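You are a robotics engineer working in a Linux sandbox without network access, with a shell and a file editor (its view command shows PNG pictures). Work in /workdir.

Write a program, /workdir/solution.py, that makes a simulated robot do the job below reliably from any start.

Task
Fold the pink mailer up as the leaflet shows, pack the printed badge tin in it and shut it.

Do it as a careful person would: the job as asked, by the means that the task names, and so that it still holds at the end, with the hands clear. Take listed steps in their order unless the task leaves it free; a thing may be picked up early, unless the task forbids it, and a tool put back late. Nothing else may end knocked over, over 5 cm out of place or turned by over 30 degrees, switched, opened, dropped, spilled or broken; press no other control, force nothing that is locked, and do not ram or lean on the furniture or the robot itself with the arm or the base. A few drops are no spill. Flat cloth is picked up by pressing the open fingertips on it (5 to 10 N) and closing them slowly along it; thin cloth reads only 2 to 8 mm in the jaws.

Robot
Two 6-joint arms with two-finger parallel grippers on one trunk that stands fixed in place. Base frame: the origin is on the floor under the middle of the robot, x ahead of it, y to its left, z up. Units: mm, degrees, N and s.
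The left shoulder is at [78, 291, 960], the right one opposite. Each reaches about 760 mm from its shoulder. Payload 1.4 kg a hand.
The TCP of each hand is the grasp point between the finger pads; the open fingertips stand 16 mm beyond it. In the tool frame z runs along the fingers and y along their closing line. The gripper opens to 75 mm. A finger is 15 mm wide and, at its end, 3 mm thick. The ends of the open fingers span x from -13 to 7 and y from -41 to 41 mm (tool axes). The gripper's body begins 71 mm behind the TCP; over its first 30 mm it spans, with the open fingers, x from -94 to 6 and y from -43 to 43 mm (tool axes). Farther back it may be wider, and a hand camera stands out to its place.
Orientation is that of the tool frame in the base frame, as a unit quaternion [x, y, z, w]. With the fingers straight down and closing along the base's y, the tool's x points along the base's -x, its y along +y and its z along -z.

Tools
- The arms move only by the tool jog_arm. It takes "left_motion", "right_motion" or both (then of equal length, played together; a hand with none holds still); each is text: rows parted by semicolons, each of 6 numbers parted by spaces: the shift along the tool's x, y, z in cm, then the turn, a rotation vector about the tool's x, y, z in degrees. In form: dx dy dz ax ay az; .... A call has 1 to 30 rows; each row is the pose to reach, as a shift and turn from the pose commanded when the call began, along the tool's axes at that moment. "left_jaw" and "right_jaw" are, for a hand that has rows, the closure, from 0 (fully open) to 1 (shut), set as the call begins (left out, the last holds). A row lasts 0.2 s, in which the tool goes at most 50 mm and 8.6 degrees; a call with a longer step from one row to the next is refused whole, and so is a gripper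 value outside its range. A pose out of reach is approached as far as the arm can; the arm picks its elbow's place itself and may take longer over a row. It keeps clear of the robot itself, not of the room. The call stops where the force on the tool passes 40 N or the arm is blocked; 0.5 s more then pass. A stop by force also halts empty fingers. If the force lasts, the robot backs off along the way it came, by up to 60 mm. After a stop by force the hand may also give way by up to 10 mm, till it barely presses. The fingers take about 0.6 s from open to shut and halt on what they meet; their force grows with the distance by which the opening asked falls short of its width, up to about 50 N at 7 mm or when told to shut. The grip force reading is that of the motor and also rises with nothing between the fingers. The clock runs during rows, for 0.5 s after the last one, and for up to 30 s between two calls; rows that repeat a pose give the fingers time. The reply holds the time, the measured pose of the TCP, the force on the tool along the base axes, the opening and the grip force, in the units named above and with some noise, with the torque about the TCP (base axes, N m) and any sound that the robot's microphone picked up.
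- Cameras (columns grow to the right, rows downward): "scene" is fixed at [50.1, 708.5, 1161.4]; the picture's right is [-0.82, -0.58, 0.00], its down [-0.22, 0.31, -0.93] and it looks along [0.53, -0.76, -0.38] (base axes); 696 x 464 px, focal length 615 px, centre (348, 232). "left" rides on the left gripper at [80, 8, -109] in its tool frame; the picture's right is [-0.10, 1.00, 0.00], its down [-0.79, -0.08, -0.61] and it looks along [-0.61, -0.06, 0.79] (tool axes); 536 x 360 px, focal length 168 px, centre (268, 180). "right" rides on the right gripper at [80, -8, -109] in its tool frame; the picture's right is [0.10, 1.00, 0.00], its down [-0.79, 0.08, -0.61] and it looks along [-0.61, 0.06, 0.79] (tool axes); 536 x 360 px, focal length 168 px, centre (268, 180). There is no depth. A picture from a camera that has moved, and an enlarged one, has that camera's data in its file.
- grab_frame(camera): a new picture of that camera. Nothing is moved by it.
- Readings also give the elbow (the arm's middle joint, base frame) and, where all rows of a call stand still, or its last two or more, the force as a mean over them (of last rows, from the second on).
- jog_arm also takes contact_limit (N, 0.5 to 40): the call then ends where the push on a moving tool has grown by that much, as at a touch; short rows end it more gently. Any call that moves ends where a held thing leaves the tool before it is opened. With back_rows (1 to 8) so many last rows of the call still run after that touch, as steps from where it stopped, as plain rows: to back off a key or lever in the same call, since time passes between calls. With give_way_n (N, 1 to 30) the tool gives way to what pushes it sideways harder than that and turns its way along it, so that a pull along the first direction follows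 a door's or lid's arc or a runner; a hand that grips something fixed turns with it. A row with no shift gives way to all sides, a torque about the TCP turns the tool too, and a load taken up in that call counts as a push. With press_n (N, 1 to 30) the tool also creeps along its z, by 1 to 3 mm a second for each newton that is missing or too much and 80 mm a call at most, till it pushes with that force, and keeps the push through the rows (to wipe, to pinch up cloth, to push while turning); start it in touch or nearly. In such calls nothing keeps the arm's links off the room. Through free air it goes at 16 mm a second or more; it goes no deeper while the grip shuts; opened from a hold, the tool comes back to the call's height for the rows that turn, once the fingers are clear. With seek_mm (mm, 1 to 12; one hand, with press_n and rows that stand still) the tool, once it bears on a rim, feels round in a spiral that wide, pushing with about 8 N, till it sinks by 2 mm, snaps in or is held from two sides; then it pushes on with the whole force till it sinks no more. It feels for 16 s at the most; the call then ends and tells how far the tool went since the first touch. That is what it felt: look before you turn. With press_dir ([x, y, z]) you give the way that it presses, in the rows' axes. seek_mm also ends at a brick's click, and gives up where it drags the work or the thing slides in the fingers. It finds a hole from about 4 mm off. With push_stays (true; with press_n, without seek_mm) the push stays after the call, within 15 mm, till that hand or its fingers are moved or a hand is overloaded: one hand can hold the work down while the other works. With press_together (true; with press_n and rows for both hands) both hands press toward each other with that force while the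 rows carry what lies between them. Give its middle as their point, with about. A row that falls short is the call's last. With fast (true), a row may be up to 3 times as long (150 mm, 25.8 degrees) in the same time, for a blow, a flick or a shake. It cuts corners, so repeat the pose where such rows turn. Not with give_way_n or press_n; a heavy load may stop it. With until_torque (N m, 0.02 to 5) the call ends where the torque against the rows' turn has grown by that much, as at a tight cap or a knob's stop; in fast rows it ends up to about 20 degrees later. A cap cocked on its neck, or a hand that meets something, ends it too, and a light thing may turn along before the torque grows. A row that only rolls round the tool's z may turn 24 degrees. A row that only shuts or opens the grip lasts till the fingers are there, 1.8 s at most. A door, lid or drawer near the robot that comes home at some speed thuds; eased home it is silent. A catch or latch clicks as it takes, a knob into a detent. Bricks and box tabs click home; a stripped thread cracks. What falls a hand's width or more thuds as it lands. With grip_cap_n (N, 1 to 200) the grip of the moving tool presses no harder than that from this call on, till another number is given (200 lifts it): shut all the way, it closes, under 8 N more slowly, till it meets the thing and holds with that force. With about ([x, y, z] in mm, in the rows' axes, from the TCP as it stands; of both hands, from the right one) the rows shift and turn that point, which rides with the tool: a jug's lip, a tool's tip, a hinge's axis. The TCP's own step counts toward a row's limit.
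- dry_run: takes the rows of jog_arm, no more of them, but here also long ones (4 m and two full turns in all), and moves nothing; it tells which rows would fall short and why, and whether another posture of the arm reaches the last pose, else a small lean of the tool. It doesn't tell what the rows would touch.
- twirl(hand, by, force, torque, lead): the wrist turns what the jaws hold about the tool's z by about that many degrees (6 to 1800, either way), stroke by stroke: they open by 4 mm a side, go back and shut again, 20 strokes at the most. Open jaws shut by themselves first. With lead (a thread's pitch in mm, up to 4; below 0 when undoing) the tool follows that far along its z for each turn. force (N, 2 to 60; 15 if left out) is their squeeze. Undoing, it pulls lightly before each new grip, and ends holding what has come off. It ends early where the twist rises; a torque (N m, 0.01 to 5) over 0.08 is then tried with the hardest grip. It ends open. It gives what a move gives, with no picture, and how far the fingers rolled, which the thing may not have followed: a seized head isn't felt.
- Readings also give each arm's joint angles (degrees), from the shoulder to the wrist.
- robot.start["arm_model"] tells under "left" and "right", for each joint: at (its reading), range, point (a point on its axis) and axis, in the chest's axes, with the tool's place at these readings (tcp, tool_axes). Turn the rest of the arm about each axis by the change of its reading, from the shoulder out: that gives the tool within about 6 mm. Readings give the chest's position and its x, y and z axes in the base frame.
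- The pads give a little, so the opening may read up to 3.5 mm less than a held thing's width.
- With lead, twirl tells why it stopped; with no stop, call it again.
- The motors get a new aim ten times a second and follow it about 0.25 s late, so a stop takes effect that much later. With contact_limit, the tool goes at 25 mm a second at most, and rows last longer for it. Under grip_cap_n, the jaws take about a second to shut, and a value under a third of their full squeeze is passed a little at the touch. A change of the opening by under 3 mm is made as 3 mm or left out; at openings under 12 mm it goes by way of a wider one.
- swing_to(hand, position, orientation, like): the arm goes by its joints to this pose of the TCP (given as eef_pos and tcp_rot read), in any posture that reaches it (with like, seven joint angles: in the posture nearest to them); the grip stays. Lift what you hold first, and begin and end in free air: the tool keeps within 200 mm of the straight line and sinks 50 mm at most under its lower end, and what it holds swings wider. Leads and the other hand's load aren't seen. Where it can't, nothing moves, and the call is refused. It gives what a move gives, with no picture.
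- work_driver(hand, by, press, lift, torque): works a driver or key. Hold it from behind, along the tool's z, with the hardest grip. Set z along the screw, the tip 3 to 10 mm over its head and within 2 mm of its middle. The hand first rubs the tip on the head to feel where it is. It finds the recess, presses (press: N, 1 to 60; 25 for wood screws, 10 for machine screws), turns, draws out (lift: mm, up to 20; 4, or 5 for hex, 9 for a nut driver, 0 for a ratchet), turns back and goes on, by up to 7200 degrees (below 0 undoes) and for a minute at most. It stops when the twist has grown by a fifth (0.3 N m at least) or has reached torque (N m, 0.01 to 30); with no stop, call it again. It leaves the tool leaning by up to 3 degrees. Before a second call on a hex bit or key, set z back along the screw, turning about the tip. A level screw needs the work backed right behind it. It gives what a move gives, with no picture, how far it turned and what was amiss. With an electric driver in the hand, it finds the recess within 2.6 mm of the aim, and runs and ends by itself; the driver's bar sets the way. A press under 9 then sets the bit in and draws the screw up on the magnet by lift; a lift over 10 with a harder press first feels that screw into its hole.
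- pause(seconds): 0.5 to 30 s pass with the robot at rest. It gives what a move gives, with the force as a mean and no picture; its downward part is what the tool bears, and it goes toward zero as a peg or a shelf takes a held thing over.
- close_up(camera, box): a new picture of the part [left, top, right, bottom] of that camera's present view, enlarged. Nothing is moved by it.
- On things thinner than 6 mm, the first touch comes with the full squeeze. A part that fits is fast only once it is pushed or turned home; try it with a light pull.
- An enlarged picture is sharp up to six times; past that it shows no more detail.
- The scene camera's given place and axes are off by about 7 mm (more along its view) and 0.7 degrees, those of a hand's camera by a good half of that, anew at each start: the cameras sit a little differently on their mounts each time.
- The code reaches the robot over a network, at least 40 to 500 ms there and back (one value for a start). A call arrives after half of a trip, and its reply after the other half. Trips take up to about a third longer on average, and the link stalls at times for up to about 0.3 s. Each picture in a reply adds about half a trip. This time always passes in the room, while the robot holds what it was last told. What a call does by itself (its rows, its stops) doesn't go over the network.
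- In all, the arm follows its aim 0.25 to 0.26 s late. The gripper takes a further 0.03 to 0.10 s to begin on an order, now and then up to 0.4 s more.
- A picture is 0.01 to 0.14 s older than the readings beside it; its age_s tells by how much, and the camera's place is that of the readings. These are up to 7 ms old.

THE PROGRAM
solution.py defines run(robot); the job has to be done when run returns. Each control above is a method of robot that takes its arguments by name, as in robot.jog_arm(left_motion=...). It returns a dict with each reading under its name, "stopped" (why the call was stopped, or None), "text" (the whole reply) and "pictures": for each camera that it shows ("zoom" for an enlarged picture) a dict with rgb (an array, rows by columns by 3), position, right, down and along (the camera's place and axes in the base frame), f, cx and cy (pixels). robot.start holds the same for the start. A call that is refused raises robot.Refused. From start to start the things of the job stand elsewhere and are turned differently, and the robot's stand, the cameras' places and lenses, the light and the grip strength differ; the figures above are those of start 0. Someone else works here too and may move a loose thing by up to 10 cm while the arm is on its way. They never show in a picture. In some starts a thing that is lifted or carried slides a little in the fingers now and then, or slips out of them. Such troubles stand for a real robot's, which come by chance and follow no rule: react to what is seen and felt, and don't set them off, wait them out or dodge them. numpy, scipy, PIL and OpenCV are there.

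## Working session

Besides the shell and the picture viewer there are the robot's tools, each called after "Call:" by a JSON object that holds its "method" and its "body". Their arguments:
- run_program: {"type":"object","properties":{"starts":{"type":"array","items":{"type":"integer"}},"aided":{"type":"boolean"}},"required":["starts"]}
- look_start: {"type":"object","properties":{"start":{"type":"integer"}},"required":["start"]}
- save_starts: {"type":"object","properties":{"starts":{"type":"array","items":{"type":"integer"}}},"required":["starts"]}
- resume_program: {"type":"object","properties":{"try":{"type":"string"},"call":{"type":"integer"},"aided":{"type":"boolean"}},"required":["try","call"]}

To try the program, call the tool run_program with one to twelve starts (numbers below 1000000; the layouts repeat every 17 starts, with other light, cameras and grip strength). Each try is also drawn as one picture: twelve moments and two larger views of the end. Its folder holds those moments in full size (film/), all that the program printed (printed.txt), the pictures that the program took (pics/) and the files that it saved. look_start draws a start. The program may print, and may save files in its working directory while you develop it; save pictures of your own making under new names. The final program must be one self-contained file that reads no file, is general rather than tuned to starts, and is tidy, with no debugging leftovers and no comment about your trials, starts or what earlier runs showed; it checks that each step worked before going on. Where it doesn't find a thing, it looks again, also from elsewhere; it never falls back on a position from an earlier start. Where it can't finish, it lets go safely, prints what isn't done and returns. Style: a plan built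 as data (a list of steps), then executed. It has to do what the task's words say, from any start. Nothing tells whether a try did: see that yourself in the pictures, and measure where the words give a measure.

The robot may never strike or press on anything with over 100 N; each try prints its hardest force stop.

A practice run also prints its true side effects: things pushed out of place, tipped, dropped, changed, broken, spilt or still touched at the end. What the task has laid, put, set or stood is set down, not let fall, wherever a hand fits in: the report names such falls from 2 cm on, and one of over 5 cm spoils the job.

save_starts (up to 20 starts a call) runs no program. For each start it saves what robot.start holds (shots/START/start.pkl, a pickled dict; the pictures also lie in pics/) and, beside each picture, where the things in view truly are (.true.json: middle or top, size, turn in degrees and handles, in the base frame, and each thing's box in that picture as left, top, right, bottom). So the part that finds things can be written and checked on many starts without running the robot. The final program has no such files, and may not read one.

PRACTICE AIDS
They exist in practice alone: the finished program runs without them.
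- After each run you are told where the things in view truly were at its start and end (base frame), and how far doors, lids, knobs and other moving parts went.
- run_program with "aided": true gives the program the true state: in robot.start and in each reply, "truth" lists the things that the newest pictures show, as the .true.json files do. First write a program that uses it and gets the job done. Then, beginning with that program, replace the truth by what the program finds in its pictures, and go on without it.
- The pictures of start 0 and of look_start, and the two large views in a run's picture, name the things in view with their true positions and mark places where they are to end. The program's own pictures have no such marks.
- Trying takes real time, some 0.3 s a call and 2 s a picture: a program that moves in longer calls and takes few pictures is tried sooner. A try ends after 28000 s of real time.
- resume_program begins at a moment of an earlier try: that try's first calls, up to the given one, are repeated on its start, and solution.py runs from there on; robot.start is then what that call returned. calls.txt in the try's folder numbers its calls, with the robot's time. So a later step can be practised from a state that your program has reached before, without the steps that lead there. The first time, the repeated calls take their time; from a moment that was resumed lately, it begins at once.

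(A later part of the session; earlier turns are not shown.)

```bash
cd /workdir && ls && cat exp/acts.py && cat exp/e11.py
```

```text
__pycache__
calib1.py
calib2.py
calib3.py
crop.py
exp
fake.py
fitbody.py
fitbody2.py
last.sh
mk.sh
mont.py
pics
res.sh
runs
shots
solution.py
src
start0
tmp
util.py
def up(d,h,z,**kw):
    T=d.here(h); d.m(h,pose(at=(0,0,z-apply(T,(0,0,TIP))[2]))@T,**kw)
def hold(d,h,x,y,gap=75,tilt=25,force=20,z=40,top=3,lean=0):
    R=attitude(h,tilt,lean,90); x*=OUT[h]
    d.m(h,at_tip(R,(x,y,z)),gap=gap,mm=30)
    d.m(h,at_tip(R,(x,y,top+3)),mm=10); d.m(h,f=[0,0,-force])
def unhold(d,h,z=40):
    d.m(h,f=[0,0,0]); up(d,h,z,mm=10)
def peel(d,h,x0,xc,y,top=60,f=8):
    s=OUT[h]; R=attitude(h,10); L=lambda x,z:at_tip(R,(s*x,y,z),40,s*X); r=x0-xc-1
    d.m(h,L(x0+7,40),gap=40,mm=30); d.m(h,L(x0+7,6),mm=12)
    d.m(h,[L(x0+7,.8),L(x0,.5),L(x0-1,0)],mm=2,f=[Z*0,Z*0,(-s*f,0,-2)])
    A=steps(0,top,5)
    d.m(h,[L(xc+r*cs(a),.8+r*sn(a)) for a in A],f=[(-s*f*cs(a),0,-f*sn(a)) for a in A],mm=5)
    d.m(h,f=Z*0); d.m(h,L(x0+15,r*sn(top)+10),mm=8)
def crank(d,h,wall,top=48,e=65,lean=-10):
    s=OUT[h]; w=1 if wall=='back' else -1; ear=f'{h} {wall} ear'; spot=(s*120,w*80)
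    G=astride(ear,{ear:e},spot,turn(Y,s*(90-e))@attitude(h,0,lean))
    P=lambda a:panel_frames({wall:a})[wall]@G
    d.m(h,shifted(backed(P(0),45),s*8,0,0),gap=75); d.m(h,[shifted(P(0),s*8,0,2)],mm=12)
    d.m(h,[shifted(P(0),s*4,0,1),P(0)],gap=30,states=[{**d.ang,ear:e}]*2); d.m(h,gap=0); d.tip(d.B,h,'pinched')
    A=steps(0,top,4); d.m(h,[P(a) for a in A],mm=5,states=[{**d.ang,wall:a,ear:e} for a in A]); d.tip(d.B,h,'top'); d.look(wall+'top',[h],keep=False)
    A=steps(top,top*.5,6); d.m(h,[P(a) for a in A],mm=8,states=[{**d.ang,wall:a,ear:e} for a in A]); d.ang[wall]=top*.5
    d.m(h,gap=60); d.m(h,shifted(backed(d.here(h),50),s*10,0,0),mm=12)
def sweep(d,h,panel,a,b,spot,R,step=6,mm=8,f=None,**kw):
    A=steps(a,b,step); S=[{**d.ang,panel:v} for v in A]
    d.m(h,[touch(panel,st,spot(v) if callable(spot) else spot,R(v) if callable(R) else R,**kw) for st,v in zip(S,A)],mm=mm,states=S,f=None if f is None else [panel_frames(st)[panel][:3,2]*f(v) for st,v in zip(S,A)])
def touch2(panels,angles,spot,rot,face=-1,length=70):
    fr=panel_frames(angles); frame=fr[panels[0]]
    tool=at_tip(rot,apply(frame,(*spot,BOARD/2*(1+face)))); f=finger_points(length); f=np.vstack([f,f*(1,-1,1)])
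    p=apply(inv(frame)@tool,f); p=p[np.any([inside(PANELS[k][3],p) for k in panels],0)]
    return pose(at=face*(face*(BOARD/2*(1+face)-p[:,2])).max(initial=0.0)*frame[:3,2])@tool
def moment(a,rest,k=3.6): return k*min(max(a-rest+20,0)*min(1,max(0,a-rest+2)/6),25+.42*a)+np.interp(a,(130,140),(0,150))
def back_stroke(d,h,stops,spot,R,name):
    s=OUT[h]; r0=d.ang['back']; a0=r0-3; top=stops[-1]; rest=.6*top-8
    P=lambda a:touch2(['lid',h+' wing','back','tuck'],{'back':a},spot(a),R(a),length=110)
    T=P(a0); out=140-abs(spot(a0)[0]); d.m(h,shifted(T,s*(out+10),0,30),gap=0); d.m(h,[shifted(T,s*out,0,10),T],mm=12)
    for a,b in zip([a0]+stops,stops):
        A=steps(a,b,4); d.m(h,[P(v) for v in A],mm=8,states=[{**d.ang,'back':v} for v in A],f=[(np.array([0,-sn(v),cs(v)])-np.interp(v,(92,102,140,160),(0,.75,.6,.1))*np.array([0,cs(v),sn(v)]))*moment(v,r0)/(spot(v)[1]-56) for v in A]); d.tip(d.B,h); d.look(f'{name}{b}',['zoom'],keep=False)
    A=steps(top,rest-8,8); d.m(h,[P(v) for v in A],mm=12,f=Z*0,states=[{**d.ang,'back':max(v,rest)} for v in A]); d.ang['back']=rest
    d.m(h,shifted(d.here(h),s*(150-abs(spot(rest)[0])),0,10)); d.look(name+'rest',['left','right'])
def back1(d,h):
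    s=OUT[h]; back_stroke(d,h,[60,100],lambda a:(s*np.interp(a,(30,80),(80,50)),np.interp(a,(30,80),(163,170))),lambda a:turn(Z,-s*np.interp(a,(35,75),(10,0)))@attitude(h,66),'a')
def back2(d,h):
    s=OUT[h]; back_stroke(d,h,[100,120,135,150,166],lambda a:(s*np.interp(a,(55,100),(55,25)),np.interp(a,(50,85,98,130,150),(180,168,162,113,104))),lambda a:turn(Z,-s*np.interp(a,(35,75),(10,0)))@attitude(h,np.interp(a,(100,140),(70,30))),'b')
def slide(d,h,target,x=10,force=10):
    hold(d,h,x,-5,gap=72,tilt=20,force=force); G=d.here(h); B0=d.B
    way=B0[:3,:3].T@(target[:3,3]-B0[:3,3]); way=unit(way)*force*.35
    d.m(h,[inv(B0)@between(B0,target,t)@G for t in np.linspace(0,1,8)],f=way-Z*force,mm=10)
    d.m(h,f=-Z*force); unhold(d,h); d.look('slid')
def tipof(T): return apply(T,(0,0,TIP))
def follow(d,h,P,way,a0,a1,F=1.,fmax=12,step=15,state=None,extra=2,mm=5):
    A=steps(a0-10,a1+15,1); tips=np.array([tipof(P(a)) for a in A]); a=a0; log=[]
    for k in range(int((a1-a0)/step*1.6)+extra+1):
        b=min(a+step,a1); S=steps(min(a+3,b),b,4)
        d.m(h,[P(v) for v in S],f=[F*way(v) for v in S],mm=mm,states=state and [state(v) for v in S])
        if not hasattr(d,'true'): a=b
        else:
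            t=tipof(inv(d.B)@d.true(h)); a=A[np.linalg.norm(tips-t,axis=1).argmin()]; n=unit(tipof(P(b+1))-tipof(P(b-1)))
            J=jacobian(h,d.q(h),tipof(d.read(h)))[:3].T@(d.B[:3,:3]@n); K=1000/(J*J/STIFF).sum()
            log.append(f'{b:.0f}>{a:.0f}:{F:.1f}'); F=np.clip(F+K*(tipof(P(b))-t)@n,0,fmax)
        if a>=a1-2: break
    d.log('follow',*log); return a
def front_push(d,h,top,x=25,wait=0):
    s=OUT[h]; r0=d.ang['front']; R=lambda a:attitude(h,38,np.interp(a,(30,90),(10,0)),90)
    def P(a):
        fr=panel_frames({'front':a})['front']; e=apply(fr,(s*x,-109.3,0)); p=e+(0,-2.5,-np.interp(e[2],(8,25),(4,11))); q=apply(fr,(s*x,-56.5-43,0))+(0,-2,3.5)
        t=np.interp(a,(85,105),(0,1)); return at_tip(R(a),p*(1-t)+q*t)
    way=lambda v:np.array([0,sn(v),cs(v)])-np.interp(v,(20,70,130,160),(1.,.15,.15,0))*np.array([0,-cs(v),sn(v)])
    T=P(r0); d.m(h,shifted(T,0,-8,50),gap=0); d.m(h,[shifted(T,0,-8,0),T],mm=8)
    a=follow(d,h,P,way,r0,top,2,15,state=lambda v:{**d.ang,'front':v}); d.tip(d.B,h); d.look(f'f{top}',[h],keep=False)
    rest=.6*a-6; A=steps(a,rest-6,8); d.m(h,[P(v) for v in A],mm=12,f=Z*0,states=[{**d.ang,'front':max(v,rest)} for v in A]); d.ang['front']=rest
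    d.m(h,shifted(d.here(h),0,-5,45)); d.look('frest')
def flatten(d,h):
    s=OUT[h]; ear=h+' front ear'; w0,e0=d.ang['front'],d.ang[ear]
    G=inv(panel_frames({'front':90})[ear])@astride(ear,{'front':90},(s*118,-86),attitude(h,10,0,90))
    st=lambda w,e:{**d.ang,'front':w,ear:e}; P=lambda w,e:panel_frames(st(w,e))[ear]@G
    w1=max(w0,62); T=at_tip(P(w1,e0)[:3,:3],tipof(P(w0,e0)))
    d.m(h,backed(T,50),gap=45); d.m(h,T,mm=12); d.m(h,P(w1,e0),gap=12,mm=3); d.m(h,gap=0); d.tip(d.B,h)
    S=[(w1+(90-w1)*min(1,2*t),e0+(-28-e0)*t) for t in np.linspace(0,1,12)]
    d.m(h,[P(*v) for v in S],states=[st(*v) for v in S]); d.look('flat',[h],keep=False)
    S=[(90-25*t,-28+28*min(1,2*t)) for t in np.linspace(0,1,8)]
    d.m(h,[P(*v) for v in S],states=[st(*v) for v in S]); d.ang[ear]=0; d.m(h,gap=45); d.m(h,backed(d.here(h),45),mm=12); d.look('flatrest')
def ear_in(d,h,wall,top=168):
    s=OUT[h]; ear=f'{h} {wall} ear'; w0,e0=d.ang[wall],d.ang[ear]; R=lambda e:attitude(h,np.interp(e,(0,60),(42,35)),np.interp(e,(-10,40),(32,20)) if wall=='back' else 0,90)
    st=lambda e:{**d.ang,ear:e,wall:w0-np.interp(e,(100,top),(0,5))}
    P=lambda e:touch(ear,st(e),(s*128,79 if wall=='back' else -79),R(e),length=40)
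    T=P(e0-9); d.m(h,shifted(backed(T,50),s*20,0,0),gap=0); d.m(h,T,mm=12)
    A=steps(e0-9,top,7); d.m(h,[P(e) for e in A],f=[panel_frames(st(e))[ear][:3,2]*np.interp(e,(0,top),(.5,1.5)) for e in A],mm=8,states=[st(e) for e in A]); d.tip(d.B,h); d.look(f'{h[0]}{wall}top',[h],keep=False)
    A=steps(top,80,12); d.m(h,[P(e) for e in A],f=Z*0,mm=10,states=[st(max(e,92)) for e in A]); d.ang[ear]=92
    d.m(h,shifted(backed(d.here(h),45),s*20,0,0)); d.look(f'{h[0]}{wall}rest',[h])
def square(d,h,top=91):
    s=OUT[h]; R=attitude(h,35,0,90); w=d.ang['front']
    P=lambda a:touch('front',{'front':a},(s*55,-98),R,length=30)
    d.m(h,[at_tip(R,(s*120,-60,100)),shifted(P(w-12),0,0,50)],gap=0); d.m(h,P(w-12),mm=12)
    A=steps(w-12,top,5); d.m(h,[P(a) for a in A],f=Y*1.5,mm=5,states=[{**d.ang,'front':max(a,w)} for a in A]); d.ang['front']=87
    d.m(h,[P(75),shifted(P(75),s*30,0,50)],f=Z*0)
    R=attitude(h,66); w=d.ang['back']; P=lambda a:touch2(['lid',h+' wing'],{'back':a},(s*75,160),R)
    d.m(h,[at_tip(attitude(h,45,0,45),(s*170,0,110)),shifted(P(w-8),s*75,0,10)]); d.m(h,P(w-8))
    A=steps(w-8,top-1,4); d.m(h,[P(a) for a in A],f=-Y*.7,mm=8,states=[{**d.ang,'back':max(a,w)} for a in A]); d.ang['back']=87
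    d.m(h,[P(78),shifted(P(78),s*90,0,10)],f=Z*0); d.look('squared')
def side(d,h):
    s=OUT[h]; o,t,i=(f'{h} {k}' for k in ('outer','top','inner')); g=62
    def st(u): return {**d.ang,o:min(u,90),t:np.clip(u-90,0,90),i:np.clip(u-180,0,90)}
    def P(u):
        R=attitude(h,np.interp(u,(40,110),(20,0)),np.interp(u,(30,70),(15,28))); fr=panel_frames(st(u))[i]
        e=apply(fr,(s*204.8,0,0))+(s*3,0,-16); q=apply(fr,(s*193,0,0))+(s*np.interp(u,(150,200),(2,0)),0,3); k=np.interp(u,(70,95),(0,1))
        return at_tip(R,e*(1-k)+q*k,g,-s*X)
    way=lambda u:panel_frames(st(u))[i][:3,:3]@(Z-s*X*np.interp(u,(20,70),(.8,.1)))
    u0=d.ang[o]+(d.ang[t]+d.ang[i])/2; T=P(u0); d.m(h,shifted(T,s*12,0,40),gap=g); d.m(h,[shifted(T,s*12,0,0),T],mm=10)
    for a,b in zip((u0,90,135,180,215),(90,135,180,215,245)):
        A=steps(a,b,5); d.m(h,[P(u) for u in A],f=[way(u)*np.interp(u,(u0,88,100),(1,1.5,3)) for u in A],mm=7,states=[st(u) for u in A]); d.tip(d.B,h); d.look(f's{b}',keep=False)
    d.ang.update(st(250)); R=attitude(h,0,28)
    d.m(h,[at_tip(R,(s*x,0,20)) for x in (98,95,92,90)],gap=30,f=Z*0); d.tip(d.B,h); d.look('g30',keep=False)
    d.m(h,gap=14); d.tip(d.B,h); d.look('g14',keep=False)
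    d.m(h,gap=4); d.tip(d.B,h); d.look('g4',keep=False)
    d.m(h,gap=45); d.m(h,backed(d.here(h),70)); d.look('side')
def run(robot):
    d=begin(robot); h='right'
    unhold(d,'left',15); hold(d,'left',42,-8,gap=30,tilt=30,force=22,lean=7,z=15)
    square(d,h); d.m(h,at_tip(attitude(h,20),(212,0,90))); peel(d,h,205,93,0,top=60,f=4); d.look('peeled'); mark(d,'peeled')
    if d.ang['right outer']>10: side(d,h); mark(d,'side')
```

```bash
cd /workdir && cat src/kin.py src/box.py src/geo.py src/dev.py src/mot.py src/lab.py src/shape.py; cat mk.sh res.sh last.sh
```

```text
import math

import cv2
import numpy as np
from scipy.spatial.transform import Rotation, Slerp

SIDE = {"left": 1.0, "right": -1.0}
TABLE = 740.0


def unit(v):
    v = np.asarray(v, float)
    return v / np.linalg.norm(v)


def turn(axis, degrees):
    return Rotation.from_rotvec(unit(axis) * math.radians(degrees)).as_matrix()


def pose(rot=np.eye(3), at=(0, 0, 0)):
    out = np.eye(4)
    out[:3, :3], out[:3, 3] = rot, at
    return out


def apply(frame, points):
    return np.asarray(points, float) @ frame[:3, :3].T + frame[:3, 3]


inv = np.linalg.inv
X, Y, Z = np.eye(3)

HAND_DOWN = np.diag([-1.0, 1.0, -1.0])
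JOINT_RANGE = np.array([[-148, 173], [-88, 118], [2, 175], [-88, 88], [2, 178], [-118, 118]], float)
UPPER_ARM, FOREARM, FOREARM_RISE = 264.0, math.hypot(245, 60), math.atan2(60, 245)
WRIST_LINK, WRIST_IN_TOOL = 74.0, np.array([-44.0, 0.0, -166.3])


def arm_points(hand, q):
    """Shoulder, elbow, the two wrist points and the tool pose at six joint angles."""
    s = SIDE[hand]
    rot = turn(Z, -s * q[0])
    shoulder = np.array([60, 300 * s, 960]) + 20 * rot[:, 0]
    rot = rot @ turn(Y, q[1])
    elbow = shoulder + UPPER_ARM * rot[:, 2]
    rot = rot @ turn(Y, q[2] - 90)
    wrist = elbow + rot @ [245, 0, 60]
    rot = rot @ turn(Y, q[3] - 90)
    hub = wrist - WRIST_LINK * rot[:, 2]
    rot = rot @ turn(X, s * (q[4] - 90)) @ turn(Z, s * q[5]) @ HAND_DOWN
    return shoulder, elbow, wrist, hub, pose(rot, hub - rot @ WRIST_IN_TOOL)


def joints(hand, tool):
    """Joint angles that give a tool pose, and their least distance from a limit in degrees."""
    s = SIDE[hand]
    hub = apply(tool, WRIST_IN_TOOL) - [60, 300 * s, 960]
    azimuth = math.degrees(math.atan2(hub[1], hub[0]))
    m = turn(Z, -azimuth) @ tool[:3, :3] @ HAND_DOWN
    pitch, lean, roll = math.atan2(m[0, 2], m[2, 2]), -math.asin(np.clip(m[1, 2], -1, 1)), math.atan2(m[1, 0], m[1, 1])
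    out = math.hypot(hub[0], hub[1]) - 20 + WRIST_LINK * math.sin(pitch)
    up = hub[2] + WRIST_LINK * math.cos(pitch)
    lacking = math.hypot(out, up) - (UPPER_ARM + FOREARM - 2)
    bend = math.acos(np.clip((out ** 2 + up ** 2 - UPPER_ARM ** 2 - FOREARM ** 2) / (2 * UPPER_ARM * FOREARM), -1, 1))
    lift = math.atan2(out, up) - math.atan2(FOREARM * math.sin(bend), UPPER_ARM + FOREARM * math.cos(bend))
    elbow = bend + FOREARM_RISE
    q = np.degrees([0, lift, elbow, pitch - lift - elbow + math.pi, s * lean + math.pi / 2, s * roll])
    q[0] = -s * azimuth
    q[3] = (q[3] + 180) % 360 - 180
    return q, min((q - JOINT_RANGE[:, 0]).min(), (JOINT_RANGE[:, 1] - q).min(), -lacking / 2)


def jacobian(hand, q, point):
    """How a point on the tool moves (mm) and the tool turns (rad) for a radian of each joint."""
    s = SIDE[hand]
    shoulder, elbow, wrist, hub, tool = arm_points(hand, q)
    across = turn(Z, -s * q[0])[:, 1]
    axes = np.array([-s * Z, across, across, across, s * np.cross(across, unit(wrist - hub)), -s * tool[:3, 2]])
    centres = np.array([(60, 300 * s, 960), shoulder, elbow, wrist, hub, hub])
    return np.vstack([np.cross(axes, point - centres).T, axes.T])


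# The mailer's own frame: origin on the table under the middle of its floor, x to its right, y toward the lid.
BOARD = 2.8


def both_halves(half):
    return half + [(-x, y) for x, y in reversed(half) if x]


def die_cut():
    """Panels of the flat blank: name -> (parent, point on the crease, way out from the crease, outline)."""
    ear = [(91, 60.1), (139.2, 60.3), (143, 64.2), (143, 91.5), (117.4, 105.8), (91, 107.3)]
    wing = [(82.9, 112.6), (89.8, 114.2), (96.3, 117.5), (105.7, 125.7), (112.1, 133.6), (123.4, 152.5),
            (126.7, 160), (126.7, 197.9), (82.9, 213.4)]
    inner = [(153.3, 53.6), (204.8, 50.6), (204.8, 41.2), (207.8, 38.7), (207.8, 20.9), (204.8, 18.5)]
    outer = [(93.2, 56.5), (99.4, 58), (147.1, 58)]
    panels = {
        "floor": (None, (0, 0), (0, 0), both_halves([(93.2, -56.5), (93.2, 56.5)])),
        "front": ("floor", (0, -56.5), (0, -1), both_halves(
            [(0, -98.3), (4.7, -99.3), (9.6, -104), (10.9, -109.3), (91, -109.3), (91, -56.5)])),
        "back": ("floor", (0, 56.5), (0, 1), both_halves([(91, 56.5), (91, 109.4)])),
        "lid": ("back", (0, 109.4), (0, 1), both_halves([(82.9, 109.4), (82.9, 219.9)])),
        "tuck": ("lid", (0, 219.1), (0, 1), both_halves(
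            [(77.8, 219.9), (77.8, 246.4), (76.5, 253), (71.9, 260.1), (64.7, 265), (57.1, 266.8)])),
    }
    for side, s in (("left", -1), ("right", 1)):
        for name, parent, crease, outline in (
                ("front ear", "front", 90.0, [(x, -y) for x, y in ear]),
                ("back ear", "back", 90.0, ear),
                ("wing", "lid", 81.9, wing),
                ("outer", "floor", 93.2, outer + [(x, -y) for x, y in reversed(outer)]),
                ("top", side + " outer", 146.3, [(147.1, 53.6), (153.3, 53.6), (153.3, -53.6), (147.1, -53.6)]),
                ("inner", side + " top", 153.3, inner + [(x, -y) for x, y in reversed(inner)])):
            panels[f"{side} {name}"] = (parent, (s * crease, 0), (s, 0), [(s * x, y) for x, y in outline])
    for name, (parent, crease, way, outline) in panels.items():
        outline = np.array(outline, float)
        if cv2.contourArea(outline.astype(np.float32), True) < 0:
            outline = outline[::-1]
        panels[name] = (parent, np.array([*crease, BOARD / 2]), np.array([*way, 0.0]), outline)
    return panels


PANELS = die_cut()
SLOTS = [np.array([(84.7, 18), (89.6, 18), (89.6, 41.6), (84.7, 41.6)]) * (sx, sy) for sx in (-1, 1) for sy in (-1, 1)]


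def panel_frames(angles):
    """For each panel, the move that takes it from the flat blank to its place at these crease angles."""
    frames = {"floor": np.eye(4)}
    for name, (parent, crease, way, _) in PANELS.items():
        if parent:
            rot = turn((way[1], -way[0], 0), angles.get(name, 0.0))
            frames[name] = frames[parent] @ pose(rot, crease - rot @ crease)
    return frames


OUT = {"left": -1.0, "right": 1.0}
OTHER = {"left": "right", "right": "left"}
UPRIGHT = np.array([[0.0, -1, 0], [-1, 0, 0], [0, 0, -1]])
TIP = 16.0


def attitude(hand, tilt=0.0, lean=0.0, spin=0.0):
    """Tool axes in the mailer's frame: tilted outward, leant to the robot, camera spun from the front outward."""
    return turn(X, lean) @ turn(Y, OUT[hand] * tilt) @ turn(Z, OUT[hand] * spin) @ UPRIGHT


def at_tip(rot, point, opening=0.0, toward=None, corner=0.0):
    """The tool pose that puts the middle of the fingertips, or the tip on the given side, at a point."""
    aside = 0.0 if toward is None else np.sign(rot[:, 1] @ toward) * opening / 2
    return pose(rot, np.asarray(point, float) - rot @ (corner, aside, TIP))


def finger_points(length):
    depth = np.arange(0, length + 0.1, 2.0)
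    back, thick = np.interp(depth, (0, 49, 78), (-6, -48, -94)), np.interp(depth, (0, 27, 70), (1.8, 6.7, 22))
    return np.vstack([np.c_[6 + (back - 6) * along, thick * out, TIP - depth]
                      for along, out in ((0, 0), (0, 1), (0.25, 1), (0.5, 1), (0.75, 0.8), (1, 0.6), (1, 0))])


def inside(outline, points):
    a, b = outline[:, None], np.roll(outline, -1, 0)[:, None]
    x, y = points[:, 0], points[:, 1]
    crossing = (a[..., 1] > y) != (b[..., 1] > y)
    left = ((b - a)[..., 0] * (y - a[..., 1]) - (b - a)[..., 1] * (x - a[..., 0])) * np.sign((b - a)[..., 1]) > 0
    return (crossing & left).sum(0) % 2 == 1


def touch(panel, angles, spot, rot, face=-1, opening=0.0, toward=None, length=10.0):
    """The tool pose at which the fingers just touch a panel's outer (-1) or inner (1) face at a spot."""
    frame = panel_frames(angles)[panel]
    tool = at_tip(rot, apply(frame, (*spot, BOARD / 2 * (1 + face))), opening, toward)
    finger = finger_points(length) + (0, opening / 2, 0)
    points = apply(inv(frame) @ tool, np.vstack([finger, finger * (1, -1, 1)]))
    points = points[inside(PANELS[panel][3], points)]
    sunk = (face * (BOARD / 2 * (1 + face) - points[:, 2])).max(initial=0.0)
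    return pose(at=face * sunk * frame[:3, 2]) @ tool


def steps(a, b, step=6.0):
    return np.linspace(a, b, int(abs(b - a) / step) + 2)


def astride(panel, angles, spot, rot):
    """The tool pose, as near to an attitude as can be, with the fingertips on either side of a spot of a panel."""
    frame = panel_frames(angles)[panel]
    across = frame[:3, 2] * np.sign(frame[:3, 2] @ rot[:, 1])
    along = unit(rot[:, 2] - across * (across @ rot[:, 2]))
    return at_tip(np.column_stack([np.cross(across, along), across, along]), apply(frame, (*spot, BOARD / 2)))


def backed(tool, mm):
    return tool @ pose(at=(0, 0, -mm))


def shifted(tool, *by):
    return pose(at=by) @ tool
import pickle
from PIL import Image
np.set_printoptions(precision=1,suppress=True,linewidth=200)
def between(a,b,t):
    r=Rotation.from_matrix(a[:3,:3].T@b[:3,:3]).as_rotvec()
    return pose(a[:3,:3]@Rotation.from_rotvec(r*t).as_matrix(),a[:3,3]*(1-t)+b[:3,3]*t)
def gap(a,b):
    return np.linalg.norm(a[:3,3]-b[:3,3]),np.degrees(Rotation.from_matrix(a[:3,:3].T@b[:3,:3]).magnitude())
class Dev:
    def __init__(s,robot):
        s.r=robot; s.last=robot.start; s.P={}; s.T={}; s.n=0; s.f=open('log.txt','w')
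        s.cmd={h:s.read(h) for h in SIDE}; s.take(robot.start); s.n=0
    def log(s,*a): print(f'[{s.n}]',*a,file=s.f,flush=True)
    def take(s,r):
        s.n+=1
        if 'left_eef_pos' in r: s.last=r
        for t in (r.get('truth') or []): s.T[t['name'].replace('pink mailer ','')]=dict(t,n=s.n)
        if r.get('stopped'): s.log('STOPPED',r['stopped'])
        for l in r['text'].split('\n'):
            if 'reach' in l or 'sound' in l or 'heard' in l: s.log(l)
        return r
    def read(s,h):
        return pose(Rotation.from_quat(s.last[h+'_tcp_rot']).as_matrix(),s.last[h+'_eef_pos'])
    def swing(s,h,T):
        s.take(s.r.swing_to(hand=h,position=T[:3,3].tolist(),orientation=Rotation.from_matrix(T[:3,:3]).as_quat().tolist()))
        s.cmd[h]=T
    def go(s,left=None,right=None,mm=30,deg=8,lj=None,rj=None,**kw):
        paths={h:([p] if isinstance(p,np.ndarray) else list(p)) for h,p in (('left',left),('right',right)) if p is not None}
        jaw={'left':lj,'right':rj}
        for h in SIDE:
            if jaw[h] is not None and h not in paths: paths[h]=[s.cmd[h]]
        n=max(map(len,paths.values()))
        for h in paths: paths[h]=[s.cmd[h]]+paths[h]+[paths[h][-1]]*(n-len(paths[h]))
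        rows={h:[] for h in paths}
        for i in range(n):
            k=max(1,max(int(np.ceil(max(np.divide(gap(p[i],p[i+1]),(mm,deg))))) for p in paths.values()))
            for h,p in paths.items(): rows[h]+=[between(p[i],p[i+1],(j+1)/k) for j in range(k)]
        N=len(rows[h])
        for a in range(0,N,30):
            args=dict(kw)
            for h in rows:
                D=[inv(s.cmd[h])@T for T in rows[h][a:a+30]]
                args[h+'_motion']=';'.join(' '.join(f'{v:.4f}' for v in [*d[:3,3]/10,*Rotation.from_matrix(d[:3,:3]).as_rotvec(degrees=True)]) for d in D)
                if jaw[h] is not None: args[h+'_jaw']=jaw[h]
                s.cmd[h]=rows[h][a:a+30][-1]
            r=s.take(s.r.jog_arm(**args))
            if r['stopped'] or 'out of reach' in r['text']:
                for h in rows: s.cmd[h]=s.read(h)
                break
        return r
    def st(s,h,tag=''):
        a=s.read(h);c=s.cmd[h]
        s.log(tag,h,'cmd',c[:3,3],'err',a[:3,3]-c[:3,3],Rotation.from_matrix(a[:3,:3]@c[:3,:3].T).as_rotvec(degrees=True),'F',s.last[h+'_wrist_force'],'gap',s.last[h+'_finger_gap'])
    def pic(s,name,cam,box=None):
        r=s.take(s.r.close_up(camera=cam,box=[int(v) for v in box]) if box is not None else s.r.grab_frame(camera=cam))
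        p=dict(list(r['pictures'].values())[0]); p['read']={h:s.read(h) for h in SIDE}; p['truth']=dict(s.T); p['cmd']=dict(s.cmd);p['last']={k:v for k,v in s.last.items() if k not in('pictures','truth')}
        Image.fromarray(p['rgb']).save(name+'.png'); pickle.dump(p,open(name+'.pkl','wb'))
        return p
    def zoom(s,name,at,size):
        p=s.scene; d=np.asarray(at)-p['position']; z=d@p['along']
        u=p['cx']+p['f']*(d@p['right'])/z; v=p['cy']+p['f']*(d@p['down'])/z; w=min(size*p['f']/z/2,347)
        u=np.clip(u,w,696-w);v=np.clip(v,w*2/3,464-w*2/3)
        return s.pic(name,'scene',[u-w,v-w*2/3,u+w,v+w*2/3])
    def angles(s,tag=''):
        m=s.T['pink mailer']
        s.log(tag,'BOX',m['centre'],m['yaw'],m['tilt'],{k:v['now'] for k,v in s.T.items() if 'now' in v and v['n']>=s.n-1 and abs(v['now'])>0.4})
def tool(tip,z,x,off=(0,0,16)):
    z=unit(z); x=unit(np.asarray(x,float)-z*(z@np.asarray(x,float))); R=np.column_stack([x,np.cross(z,x),z])
    return pose(R,np.asarray(tip,float)-R@off)
def boxframe(d):
    m=d.T['pink mailer']; return pose(turn(Z,m['yaw']),[m['centre'][0],m['centre'][1],740])
def sn(a): return math.sin(math.radians(a))
def cs(a): return math.cos(math.radians(a))

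def tipst(d,B,h,tag=''):
    a=apply(inv(B)@d.read(h),[0,0,16]);c=apply(inv(B)@d.cmd[h],[0,0,16])
    d.log(tag,h[0],'cmd',c,'is',a,'F',B[:3,:3].T@d.last[h+'_wrist_force'],'gap',d.last[h+'_finger_gap'])
STIFF=np.array([80,80,80,10,10,10.])
FLEX=np.array([0,.11,.10,.33,.29,0]); PLAY=np.array([.17,0,0,0,.05,.04]); DROP=np.array([0,0,0,.11,.07,0])
def weight_arms(h,q):
    return jacobian(h,q,apply(arm_points(h,q)[-1],(-40,0,-115)))[:3].T@-Z/100
CAL={'left':([0.22,-0.82,-0.1,-1.16,0.45,1.28],[0,.16,.12,.21,.41,0],[-2,1.62,-1.2]),'right':([0.16,-0.41,0.12,2.15,0.27,1.33],[0,.05,.11,.46,.15,0],[12.76,-2.16,-.43])}
class Mot(Dev):
    def __init__(s,robot):
        super().__init__(robot); s.scene=SCENE
        s.way={h:np.zeros(6) for h in SIDE}; s.push={h:np.zeros(3) for h in SIDE}; s.aim={h:s.true(h) for h in SIDE}; s.rec=[]
    def q(s,h): return joints(h,s.read(h))[0]
    def off(s,h,q,way):
        g=weight_arms(h,q); return CAL[h][0]+CAL[h][1]*g+DROP*np.tanh(g*30)-PLAY*way
    def true(s,h):
        q=s.q(h); return pose(at=CAL[h][2])@arm_points(h,q+s.off(h,q,s.way[h]))[-1]
    def mv(s,left=None,right=None,mm=25,deg=7,lj=None,rj=None,lf=None,rf=None,**kw):
        paths={h:([p] if isinstance(p,np.ndarray) else list(p)) for h,p in (('left',left),('right',right)) if p is not None}
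        jaw={'left':lj,'right':rj}; F={'left':lf,'right':rf}
        for h in SIDE:
            if (jaw[h] is not None or F[h] is not None) and h not in paths: paths[h]=[s.aim[h]]*3
        n=max(map(len,paths.values()))
        for h in paths: paths[h]=[s.aim[h]]+paths[h]+[paths[h][-1]]*(n-len(paths[h]))
        rows={h:[] for h in paths}; fs={h:[] for h in paths}
        for h in paths:
            f=np.array(s.push[h] if F[h] is None else F[h],float).reshape(-1,3); F[h]=[s.push[h]]+list(f)+[f[-1]]*(n-len(f))
        for i in range(n):
            k=max(1,max(int(np.ceil(max(np.divide(gap(p[i],p[i+1]),(mm,deg))))) for p in paths.values()))
            k=max(k,max(int(np.ceil(np.linalg.norm(F[h][i+1]-F[h][i])/2.5)) for h in paths))
            for h,p in paths.items(): rows[h]+=[between(p[i],p[i+1],(j+1)/k) for j in range(k)]; fs[h]+=[F[h][i]+(F[h][i+1]-F[h][i])*(j+1)/k for j in range(k)]
        out={}
        for h in rows:
            q0=joints(h,pose(at=-np.array(CAL[h][2]))@s.aim[h])[0]; out[h]=[]; f1=fs[h][-1]; worst=99
            for i,T in enumerate(rows[h]):
                Tb=pose(at=-np.array(CAL[h][2]))@T
                q,m=joints(h,Tb); worst=min(worst,m); s.way[h]=np.clip(s.way[h]+(q-q0)/.08,-1,1); q0=q
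                g=abs(weight_arms(h,q)); fr=np.array([.26,.22*g[1],.22*g[2],.45,.45,.42])
                f=fs[h][i]
                ff=np.degrees(jacobian(h,q,apply(Tb,[0,0,16]))[:3].T@f/1000/STIFF)
                qm=q-s.off(h,q,s.way[h]); qc=qm+fr*s.way[h]+ff
                out[h].append(arm_points(h,qc)[-1])
            if worst<3: s.log('MARGIN',h,worst,q)
            s.aim[h]=rows[h][-1]; s.push[h]=f1; s.rec.append([h,qm,qc,s.way[h].copy(),f1,mm])
        r=s.go(left=out.get('left'),right=out.get('right'),mm=49,deg=8.5,lj=lj,rj=rj,**kw)
        for rec in s.rec[-len(rows):]: rec+=[s.q(rec[0]),s.last[rec[0]+'_wrist_force'],s.n]
        pickle.dump(s.rec,open('rec.pkl','wb'))
        if r['stopped'] or 'out of reach' in r['text']: raise SystemError('stopped')
        return r
    def tip(s,B,h,tag='',off=(0,0,16)):
        a=apply(inv(B)@s.true(h),off);c=apply(inv(B)@s.aim[h],off)
        s.log(tag,h[0],'aim',c,'err',a-c,'F',B[:3,:3].T@s.last[h+'_wrist_force'],'gap',s.last[h+'_finger_gap'])
SCENE={k:np.array(v) for k,v in {'position': [2.1, 612.1, 1208.1], 'right': [-0.8625, -0.5061, 0.0], 'down': [-0.2303, 0.3925, -0.8905], 'along': [0.4507, -0.768, -0.455], 'f': 607.3, 'cx': 348.0, 'cy': 232.0, 'age_s': 0.038}.items()}
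RESUME=None
def _take(s,r,_t=Dev.take):
    r=_t(s,r)
    if hasattr(s,'aim'):
        s.states=getattr(s,'states',{}); s.states[s.n]=pickle.dumps({k:getattr(s,k) for k in ('cmd','aim','way','push','T','n')}); pickle.dump(s.states,open('states.pkl','wb'))
    return r
Mot.take=_take
def begin(robot):
    d=Mot(robot)
    if RESUME:
        d.__dict__.update(pickle.loads(RESUME))
    return d
_i=Dev.__init__
def _init(s,robot):
    if 'left_eef_pos' not in robot.start:
        class Rb:
            start=robot.pause(seconds=.5)
            def __getattr__(self,k): return getattr(robot,k)
        _i(s,Rb()); global RESUME; st=pickle.loads(RESUME); st['n']+=1; RESUME=pickle.dumps(st)
    else: _i(s,robot)
Dev.__init__=_init
class Lab(Mot):
    """moves in the box frame; state from truth"""
    B=None; ang={}; opening=None
    def m(s,h,path=None,gap=None,f=None,mm=20,states=None,**kw):
        if s.opening is None: s.opening={k:s.last[k+'_finger_gap'] for k in SIDE}
        if gap is not None: s.opening[h]=gap
        if isinstance(path,np.ndarray): path=[path]
        a={h:None if path is None else [s.B@p for p in path],h[0]+'j':None if gap is None else 1-gap/75,h[0]+'f':None if f is None else np.array(f,float)@s.B[:3,:3].T}
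        return s.mv(mm=mm,**a,**kw)
    def here(s,h): return inv(s.B)@s.aim[h]
    def look(s,name,cams=('left','right'),keep=True):
        n0=s.n
        for c in cams:
            if c=='zoom': s.zoom(f'{name}_z',s.B[:3,3]+[0,0,40],420)
            else: s.pic(f'{name}_{c[0]}',c)
        ang=dict(s.ang); seen={}
        for k,v in s.T.items():
            if 'now' in v and v['n']>n0:
                k=k.replace(' wall top',' top').replace(' wall','').replace('lid wing','wing').replace(' flap',''); ang[k]=v['now']; seen[k]=v
        m=s.T['pink mailer']; B=pose(turn(Z,m['yaw']),[*m['centre'][:2],740]); fr=panel_frames(ang)
        P=[(0,0,0)];Q=[m['centre']]
        for k,v in seen.items():
            par,cr,way,o=PANELS[k]
            if par=='floor' or (par in seen and PANELS[par][0]=='floor' and 'ear' not in k): P.append(apply(fr[k],cr));Q.append(v['pivot'])
        if len(P)>2:
            from scipy.optimize import least_squares
            x=least_squares(lambda x:np.r_[(apply(pose(turn(Z,x[2]),[*x[:2],740]),P)-Q)[:,:2].ravel(),x[2]-m['yaw']],[*m['centre'][:2],m['yaw']]).x
            B=pose(turn(Z,x[2]),[*x[:2],740])
        s.log(name,'BOX',B[:2,3],round(math.degrees(math.atan2(B[1,0],B[0,0])),1),'z',m['centre'][2],'tilt',m['tilt'],' '.join(f"{''.join(w[0] for w in k.split()) if ' ' in k else k}={ang[k]:.0f}" for k in PANELS if k in seen and abs(ang[k])>.5))
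        s.ang=ang
        if keep: s.B=B
def _take(s,r,_t=Dev.take):
    r=_t(s,r)
    return r
Lab.take=_take
def mark(d,name):
    r=d.take(d.r.pause(seconds=.5)); d.states=getattr(d,'states',{})
    d.states[d.n]=pickle.dumps({k:getattr(d,k) for k in ('cmd','aim','way','push','T','n','B','ang','opening')}); pickle.dump(d.states,open('states.pkl','wb')); d.log('MARK',name)
def begin(robot):
    d=Lab(robot); d.B=pose(turn(Z,-92.9),[350.1,52,740])
    if RESUME: d.__dict__.update(pickle.loads(RESUME))
    return d
def finger_spheres():
    out=[]
    for z in (15,12,8,4,0,-5,-11,-18,-26,-34,-43,-52,-60):
        back=np.interp(z,[-62,-33,16],[-94,-48,-6]); th=np.interp(z,[-54,-11,16],[22,6.7,2])
        for x in np.linspace(5,back+1,max(3,int((6-back)/7))):
            t=max(2,th*np.interp(x,[back,back/2,6],[.3,1,1]))
            out.append((min(x,6-t/2),t/2,z,t/2))
    return np.array(out)
FING=finger_spheres()
def hand_spheres(h,T,opening,arm=True):
    s=SIDE[h]; f=FING+[0,opening/2,0,0]
    P=list(f)+list(f*[1,-1,1,1])
    P+=[(x,y,-80,9) for x in np.linspace(-85,-3,7) for y in np.linspace(-34,34,6)]
    P+=[(-44,0,z,30) for z in (-105,-125,-145,-166)]
    P+=[(x,8*s,-122,7) for x in range(-10,80,12)]+[(88,8*s,-120,18)]
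    P=np.array(P); P[:,:3]=apply(T,P[:,:3])
    if not arm: return P
    q=joints(h,T)[0]; sh,el,wr,hub,_=arm_points(h,q); ac=turn(Z,-s*q[0])[:,1]; fw=np.cross(ac,unit(wr-hub))
    E=[(*(hub+fw*50),32),(*(hub+fw*25),30),(*((hub+wr)/2),33),(*wr,36)]+[(*(wr+(el-wr)*t),34) for t in (.15,.3,.45,.6,.8,1)]
    return np.vstack([P,E])
def arms_gap(TL,gl,TR,gr):
    a=hand_spheres('left',TL,gl);b=hand_spheres('right',TR,gr)
    d=np.linalg.norm(a[:,None,:3]-b[None,:,:3],axis=-1)-a[:,None,3]-b[None,:,3]
    return d.min(),np.unravel_index(d.argmin(),d.shape)
#!/bin/bash
cd /workdir; cat src/kin.py src/box.py src/geo.py src/dev.py src/mot.py src/lab.py exp/acts.py "$@" > solution.py; python3 -m py_compile solution.py
#!/bin/bash
# res.sh run call exp
cd /workdir; python3 -c "
import pickle,glob; print('RESUME='+repr(pickle.load(open(glob.glob('runs/$1*/states.pkl')[0],'rb'))[$2]))" > tmp/resume.py; ./mk.sh tmp/resume.py $3
#!/bin/bash
R=$(ls -d /workdir/runs/* | tail -1); echo $R; cat $R/log.txt | cut -c1-${1:-220}
```

Call:
{"method": "resume_program", "body": {"try": "036_start10", "call": 188, "aided": true}}

```text
start 10: the program ran to its end; ended at 441 s after 25 calls; force stops 0; side effects: shop mailer is still touched; picture: runs/037_start10/film.png
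truly, at the start (base frame, mm): pink mailer middle [350.0, 52.0, 741.0], turned -93.0 degrees; printed badge tin middle [387.0, -255.0, 752.0], turned 137.0 degrees; pink mailer inside top [354.0, 52.0, 743.0], turned -93.0 degrees; pink mailer front wall middle [267.0, 56.0, 741.0], turned to 0.0 degrees (shut 90.0, open 0.0); pink mailer right inner wall middle [341.0, -127.0, 741.0], turned to 0.0 degrees (shut 90.0, open 0.0); pink mailer left outer wall middle [356.0, 172.0, 741.0], turned to -0.0 degrees (shut 90.0, open 0.0); pink mailer left front ear middle [274.0, 171.0, 741.0], turned to -0.0 degrees (shut 90.0, open 0.0); pink mailer right wall top middle [343.0, -98.0, 741.0], turned to 0.0 degrees (shut 90.0, open 0.0); pink mailer back wall middle [433.0, 48.0, 741.0], turned to -0.0 degrees (shut 90.0, open 0.0); pink mailer left wall top middle [357.0, 202.0, 741.0], turned to 0.0 degrees (shut 90.0, open 0.0); pink mailer right outer wall middle [344.0, -68.0, 741.0], turned to -0.0 degrees (shut 90.0, open 0.0); pink mailer left back ear middle [437.0, 163.0, 741.0], turned to 0.0 degrees (shut 90.0, open 0.0); pink mailer right front ear middle [263.0, -58.0, 741.0], turned to -0.0 degrees (shut 90.0, open 0.0); pink mailer left inner wall middle [359.0, 231.0, 741.0], turned to 0.0 degrees (shut 90.0, open 0.0); pink mailer right back ear middle [426.0, -66.0, 741.0], turned to 0.0 degrees (shut 90.0, open 0.0); pink mailer lid middle [514.0, 44.0, 741.0], turned to -0.0 degrees (shut 90.0, open 0.0)
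truly, at the end (base frame, mm): pink mailer middle [396.0, 43.0, 741.0], turned -85.0 degrees; printed badge tin middle [387.0, -255.0, 752.0], turned 137.0 degrees; pink mailer inside top [400.0, 43.0, 743.0], turned -85.0 degrees; pink mailer left front ear middle [356.0, 128.0, 768.0], turned to 94.2 degrees (shut 90.0, open 0.0); pink mailer left back ear middle [422.0, 134.0, 768.0], turned to 91.9 degrees (shut 90.0, open 0.0); pink mailer front wall middle [338.0, 38.0, 768.0], turned to 87.3 degrees (shut 90.0, open 0.0); pink mailer left outer wall middle [386.0, 162.0, 742.0], turned to 0.0 degrees (shut 90.0, open 0.0); pink mailer back wall middle [454.0, 48.0, 768.0], turned to 86.5 degrees (shut 90.0, open 0.0); pink mailer left wall top middle [384.0, 192.0, 742.0], turned to 1.0 degrees (shut 90.0, open 0.0); pink mailer right inner wall middle [411.0, -136.0, 742.0], turned to -0.3 degrees (shut 90.0, open 0.0); pink mailer lid middle [459.0, 48.0, 849.0], turned to -0.1 degrees (shut 90.0, open 0.0); pink mailer left lid wing middle [450.0, 149.0, 850.0], turned to 0.2 degrees (shut 90.0, open 0.0); pink mailer right lid wing middle [467.0, -53.0, 850.0], turned to 1.4 degrees (shut 90.0, open 0.0); pink mailer left inner wall middle [381.0, 221.0, 743.0], turned to 1.1 degrees (shut 90.0, open 0.0); pink mailer right wall top middle [408.0, -107.0, 742.0], turned to -0.3 degrees (shut 90.0, open 0.0); pink mailer right front ear middle [370.0, -47.0, 768.0], turned to 95.1 degrees (shut 90.0, open 0.0)
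truly, parts that move: pink mailer front wall turns from 90 (shut) to 0 (open) degrees: 0 at the start, 0 to 92.4 on the way, 87.3 at the end; pink mailer right inner wall turns from 90 (shut) to 0 (open) degrees: 0 at the start, -0.3 to 0.3 on the way, -0.3 at the end; pink mailer left outer wall turns from 90 (shut) to 0 (open) degrees: -0 at the start, -0 to -0 on the way, 0 at the end; pink mailer left front ear turns from 90 (shut) to 0 (open) degrees: -0 at the start, -4.3 to 172 on the way, 94.2 at the end; pink mailer right wall top turns from 90 (shut) to 0 (open) degrees: 0 at the start, -0.3 to 0 on the way, -0.3 at the end; pink mailer back wall turns from 90 (shut) to 0 (open) degrees: -0 at the start, -0 to 89.9 on the way, 86.5 at the end; pink mailer left wall top turns from 90 (shut) to 0 (open) degrees: 0 at the start, 0 to 1 on the way, 1 at the end; pink mailer right outer wall turns from 90 (shut) to 0 (open) degrees: -0 at the start, -0 to 0.3 on the way, 0.3 at the end
```

```bash
cd /workdir && ./last.sh; ls runs/037_start10
```

```text
/workdir/runs/037_start10
[203] squared BOX [393.6  41. ] -87.0 z 741.0 tilt 0 front=87 back=86 lfe=94 lbe=92 lt=1 li=1 rfe=95 rbe=93 rw=1
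[212] peeled BOX [395.9  42.9] -85.3 z 741.0 tilt 0 front=87 back=86 lfe=94 lbe=92 lt=1 li=1 rfe=95 rw=1
[213] MARK peeled
calls.txt
film
film.png
log.txt
peeled_l.pkl
peeled_l.png
peeled_r.pkl
peeled_r.png
pics
printed.txt
rec.pkl
solution.py
squared_l.pkl
squared_l.png
squared_r.pkl
squared_r.png
states.pkl
```

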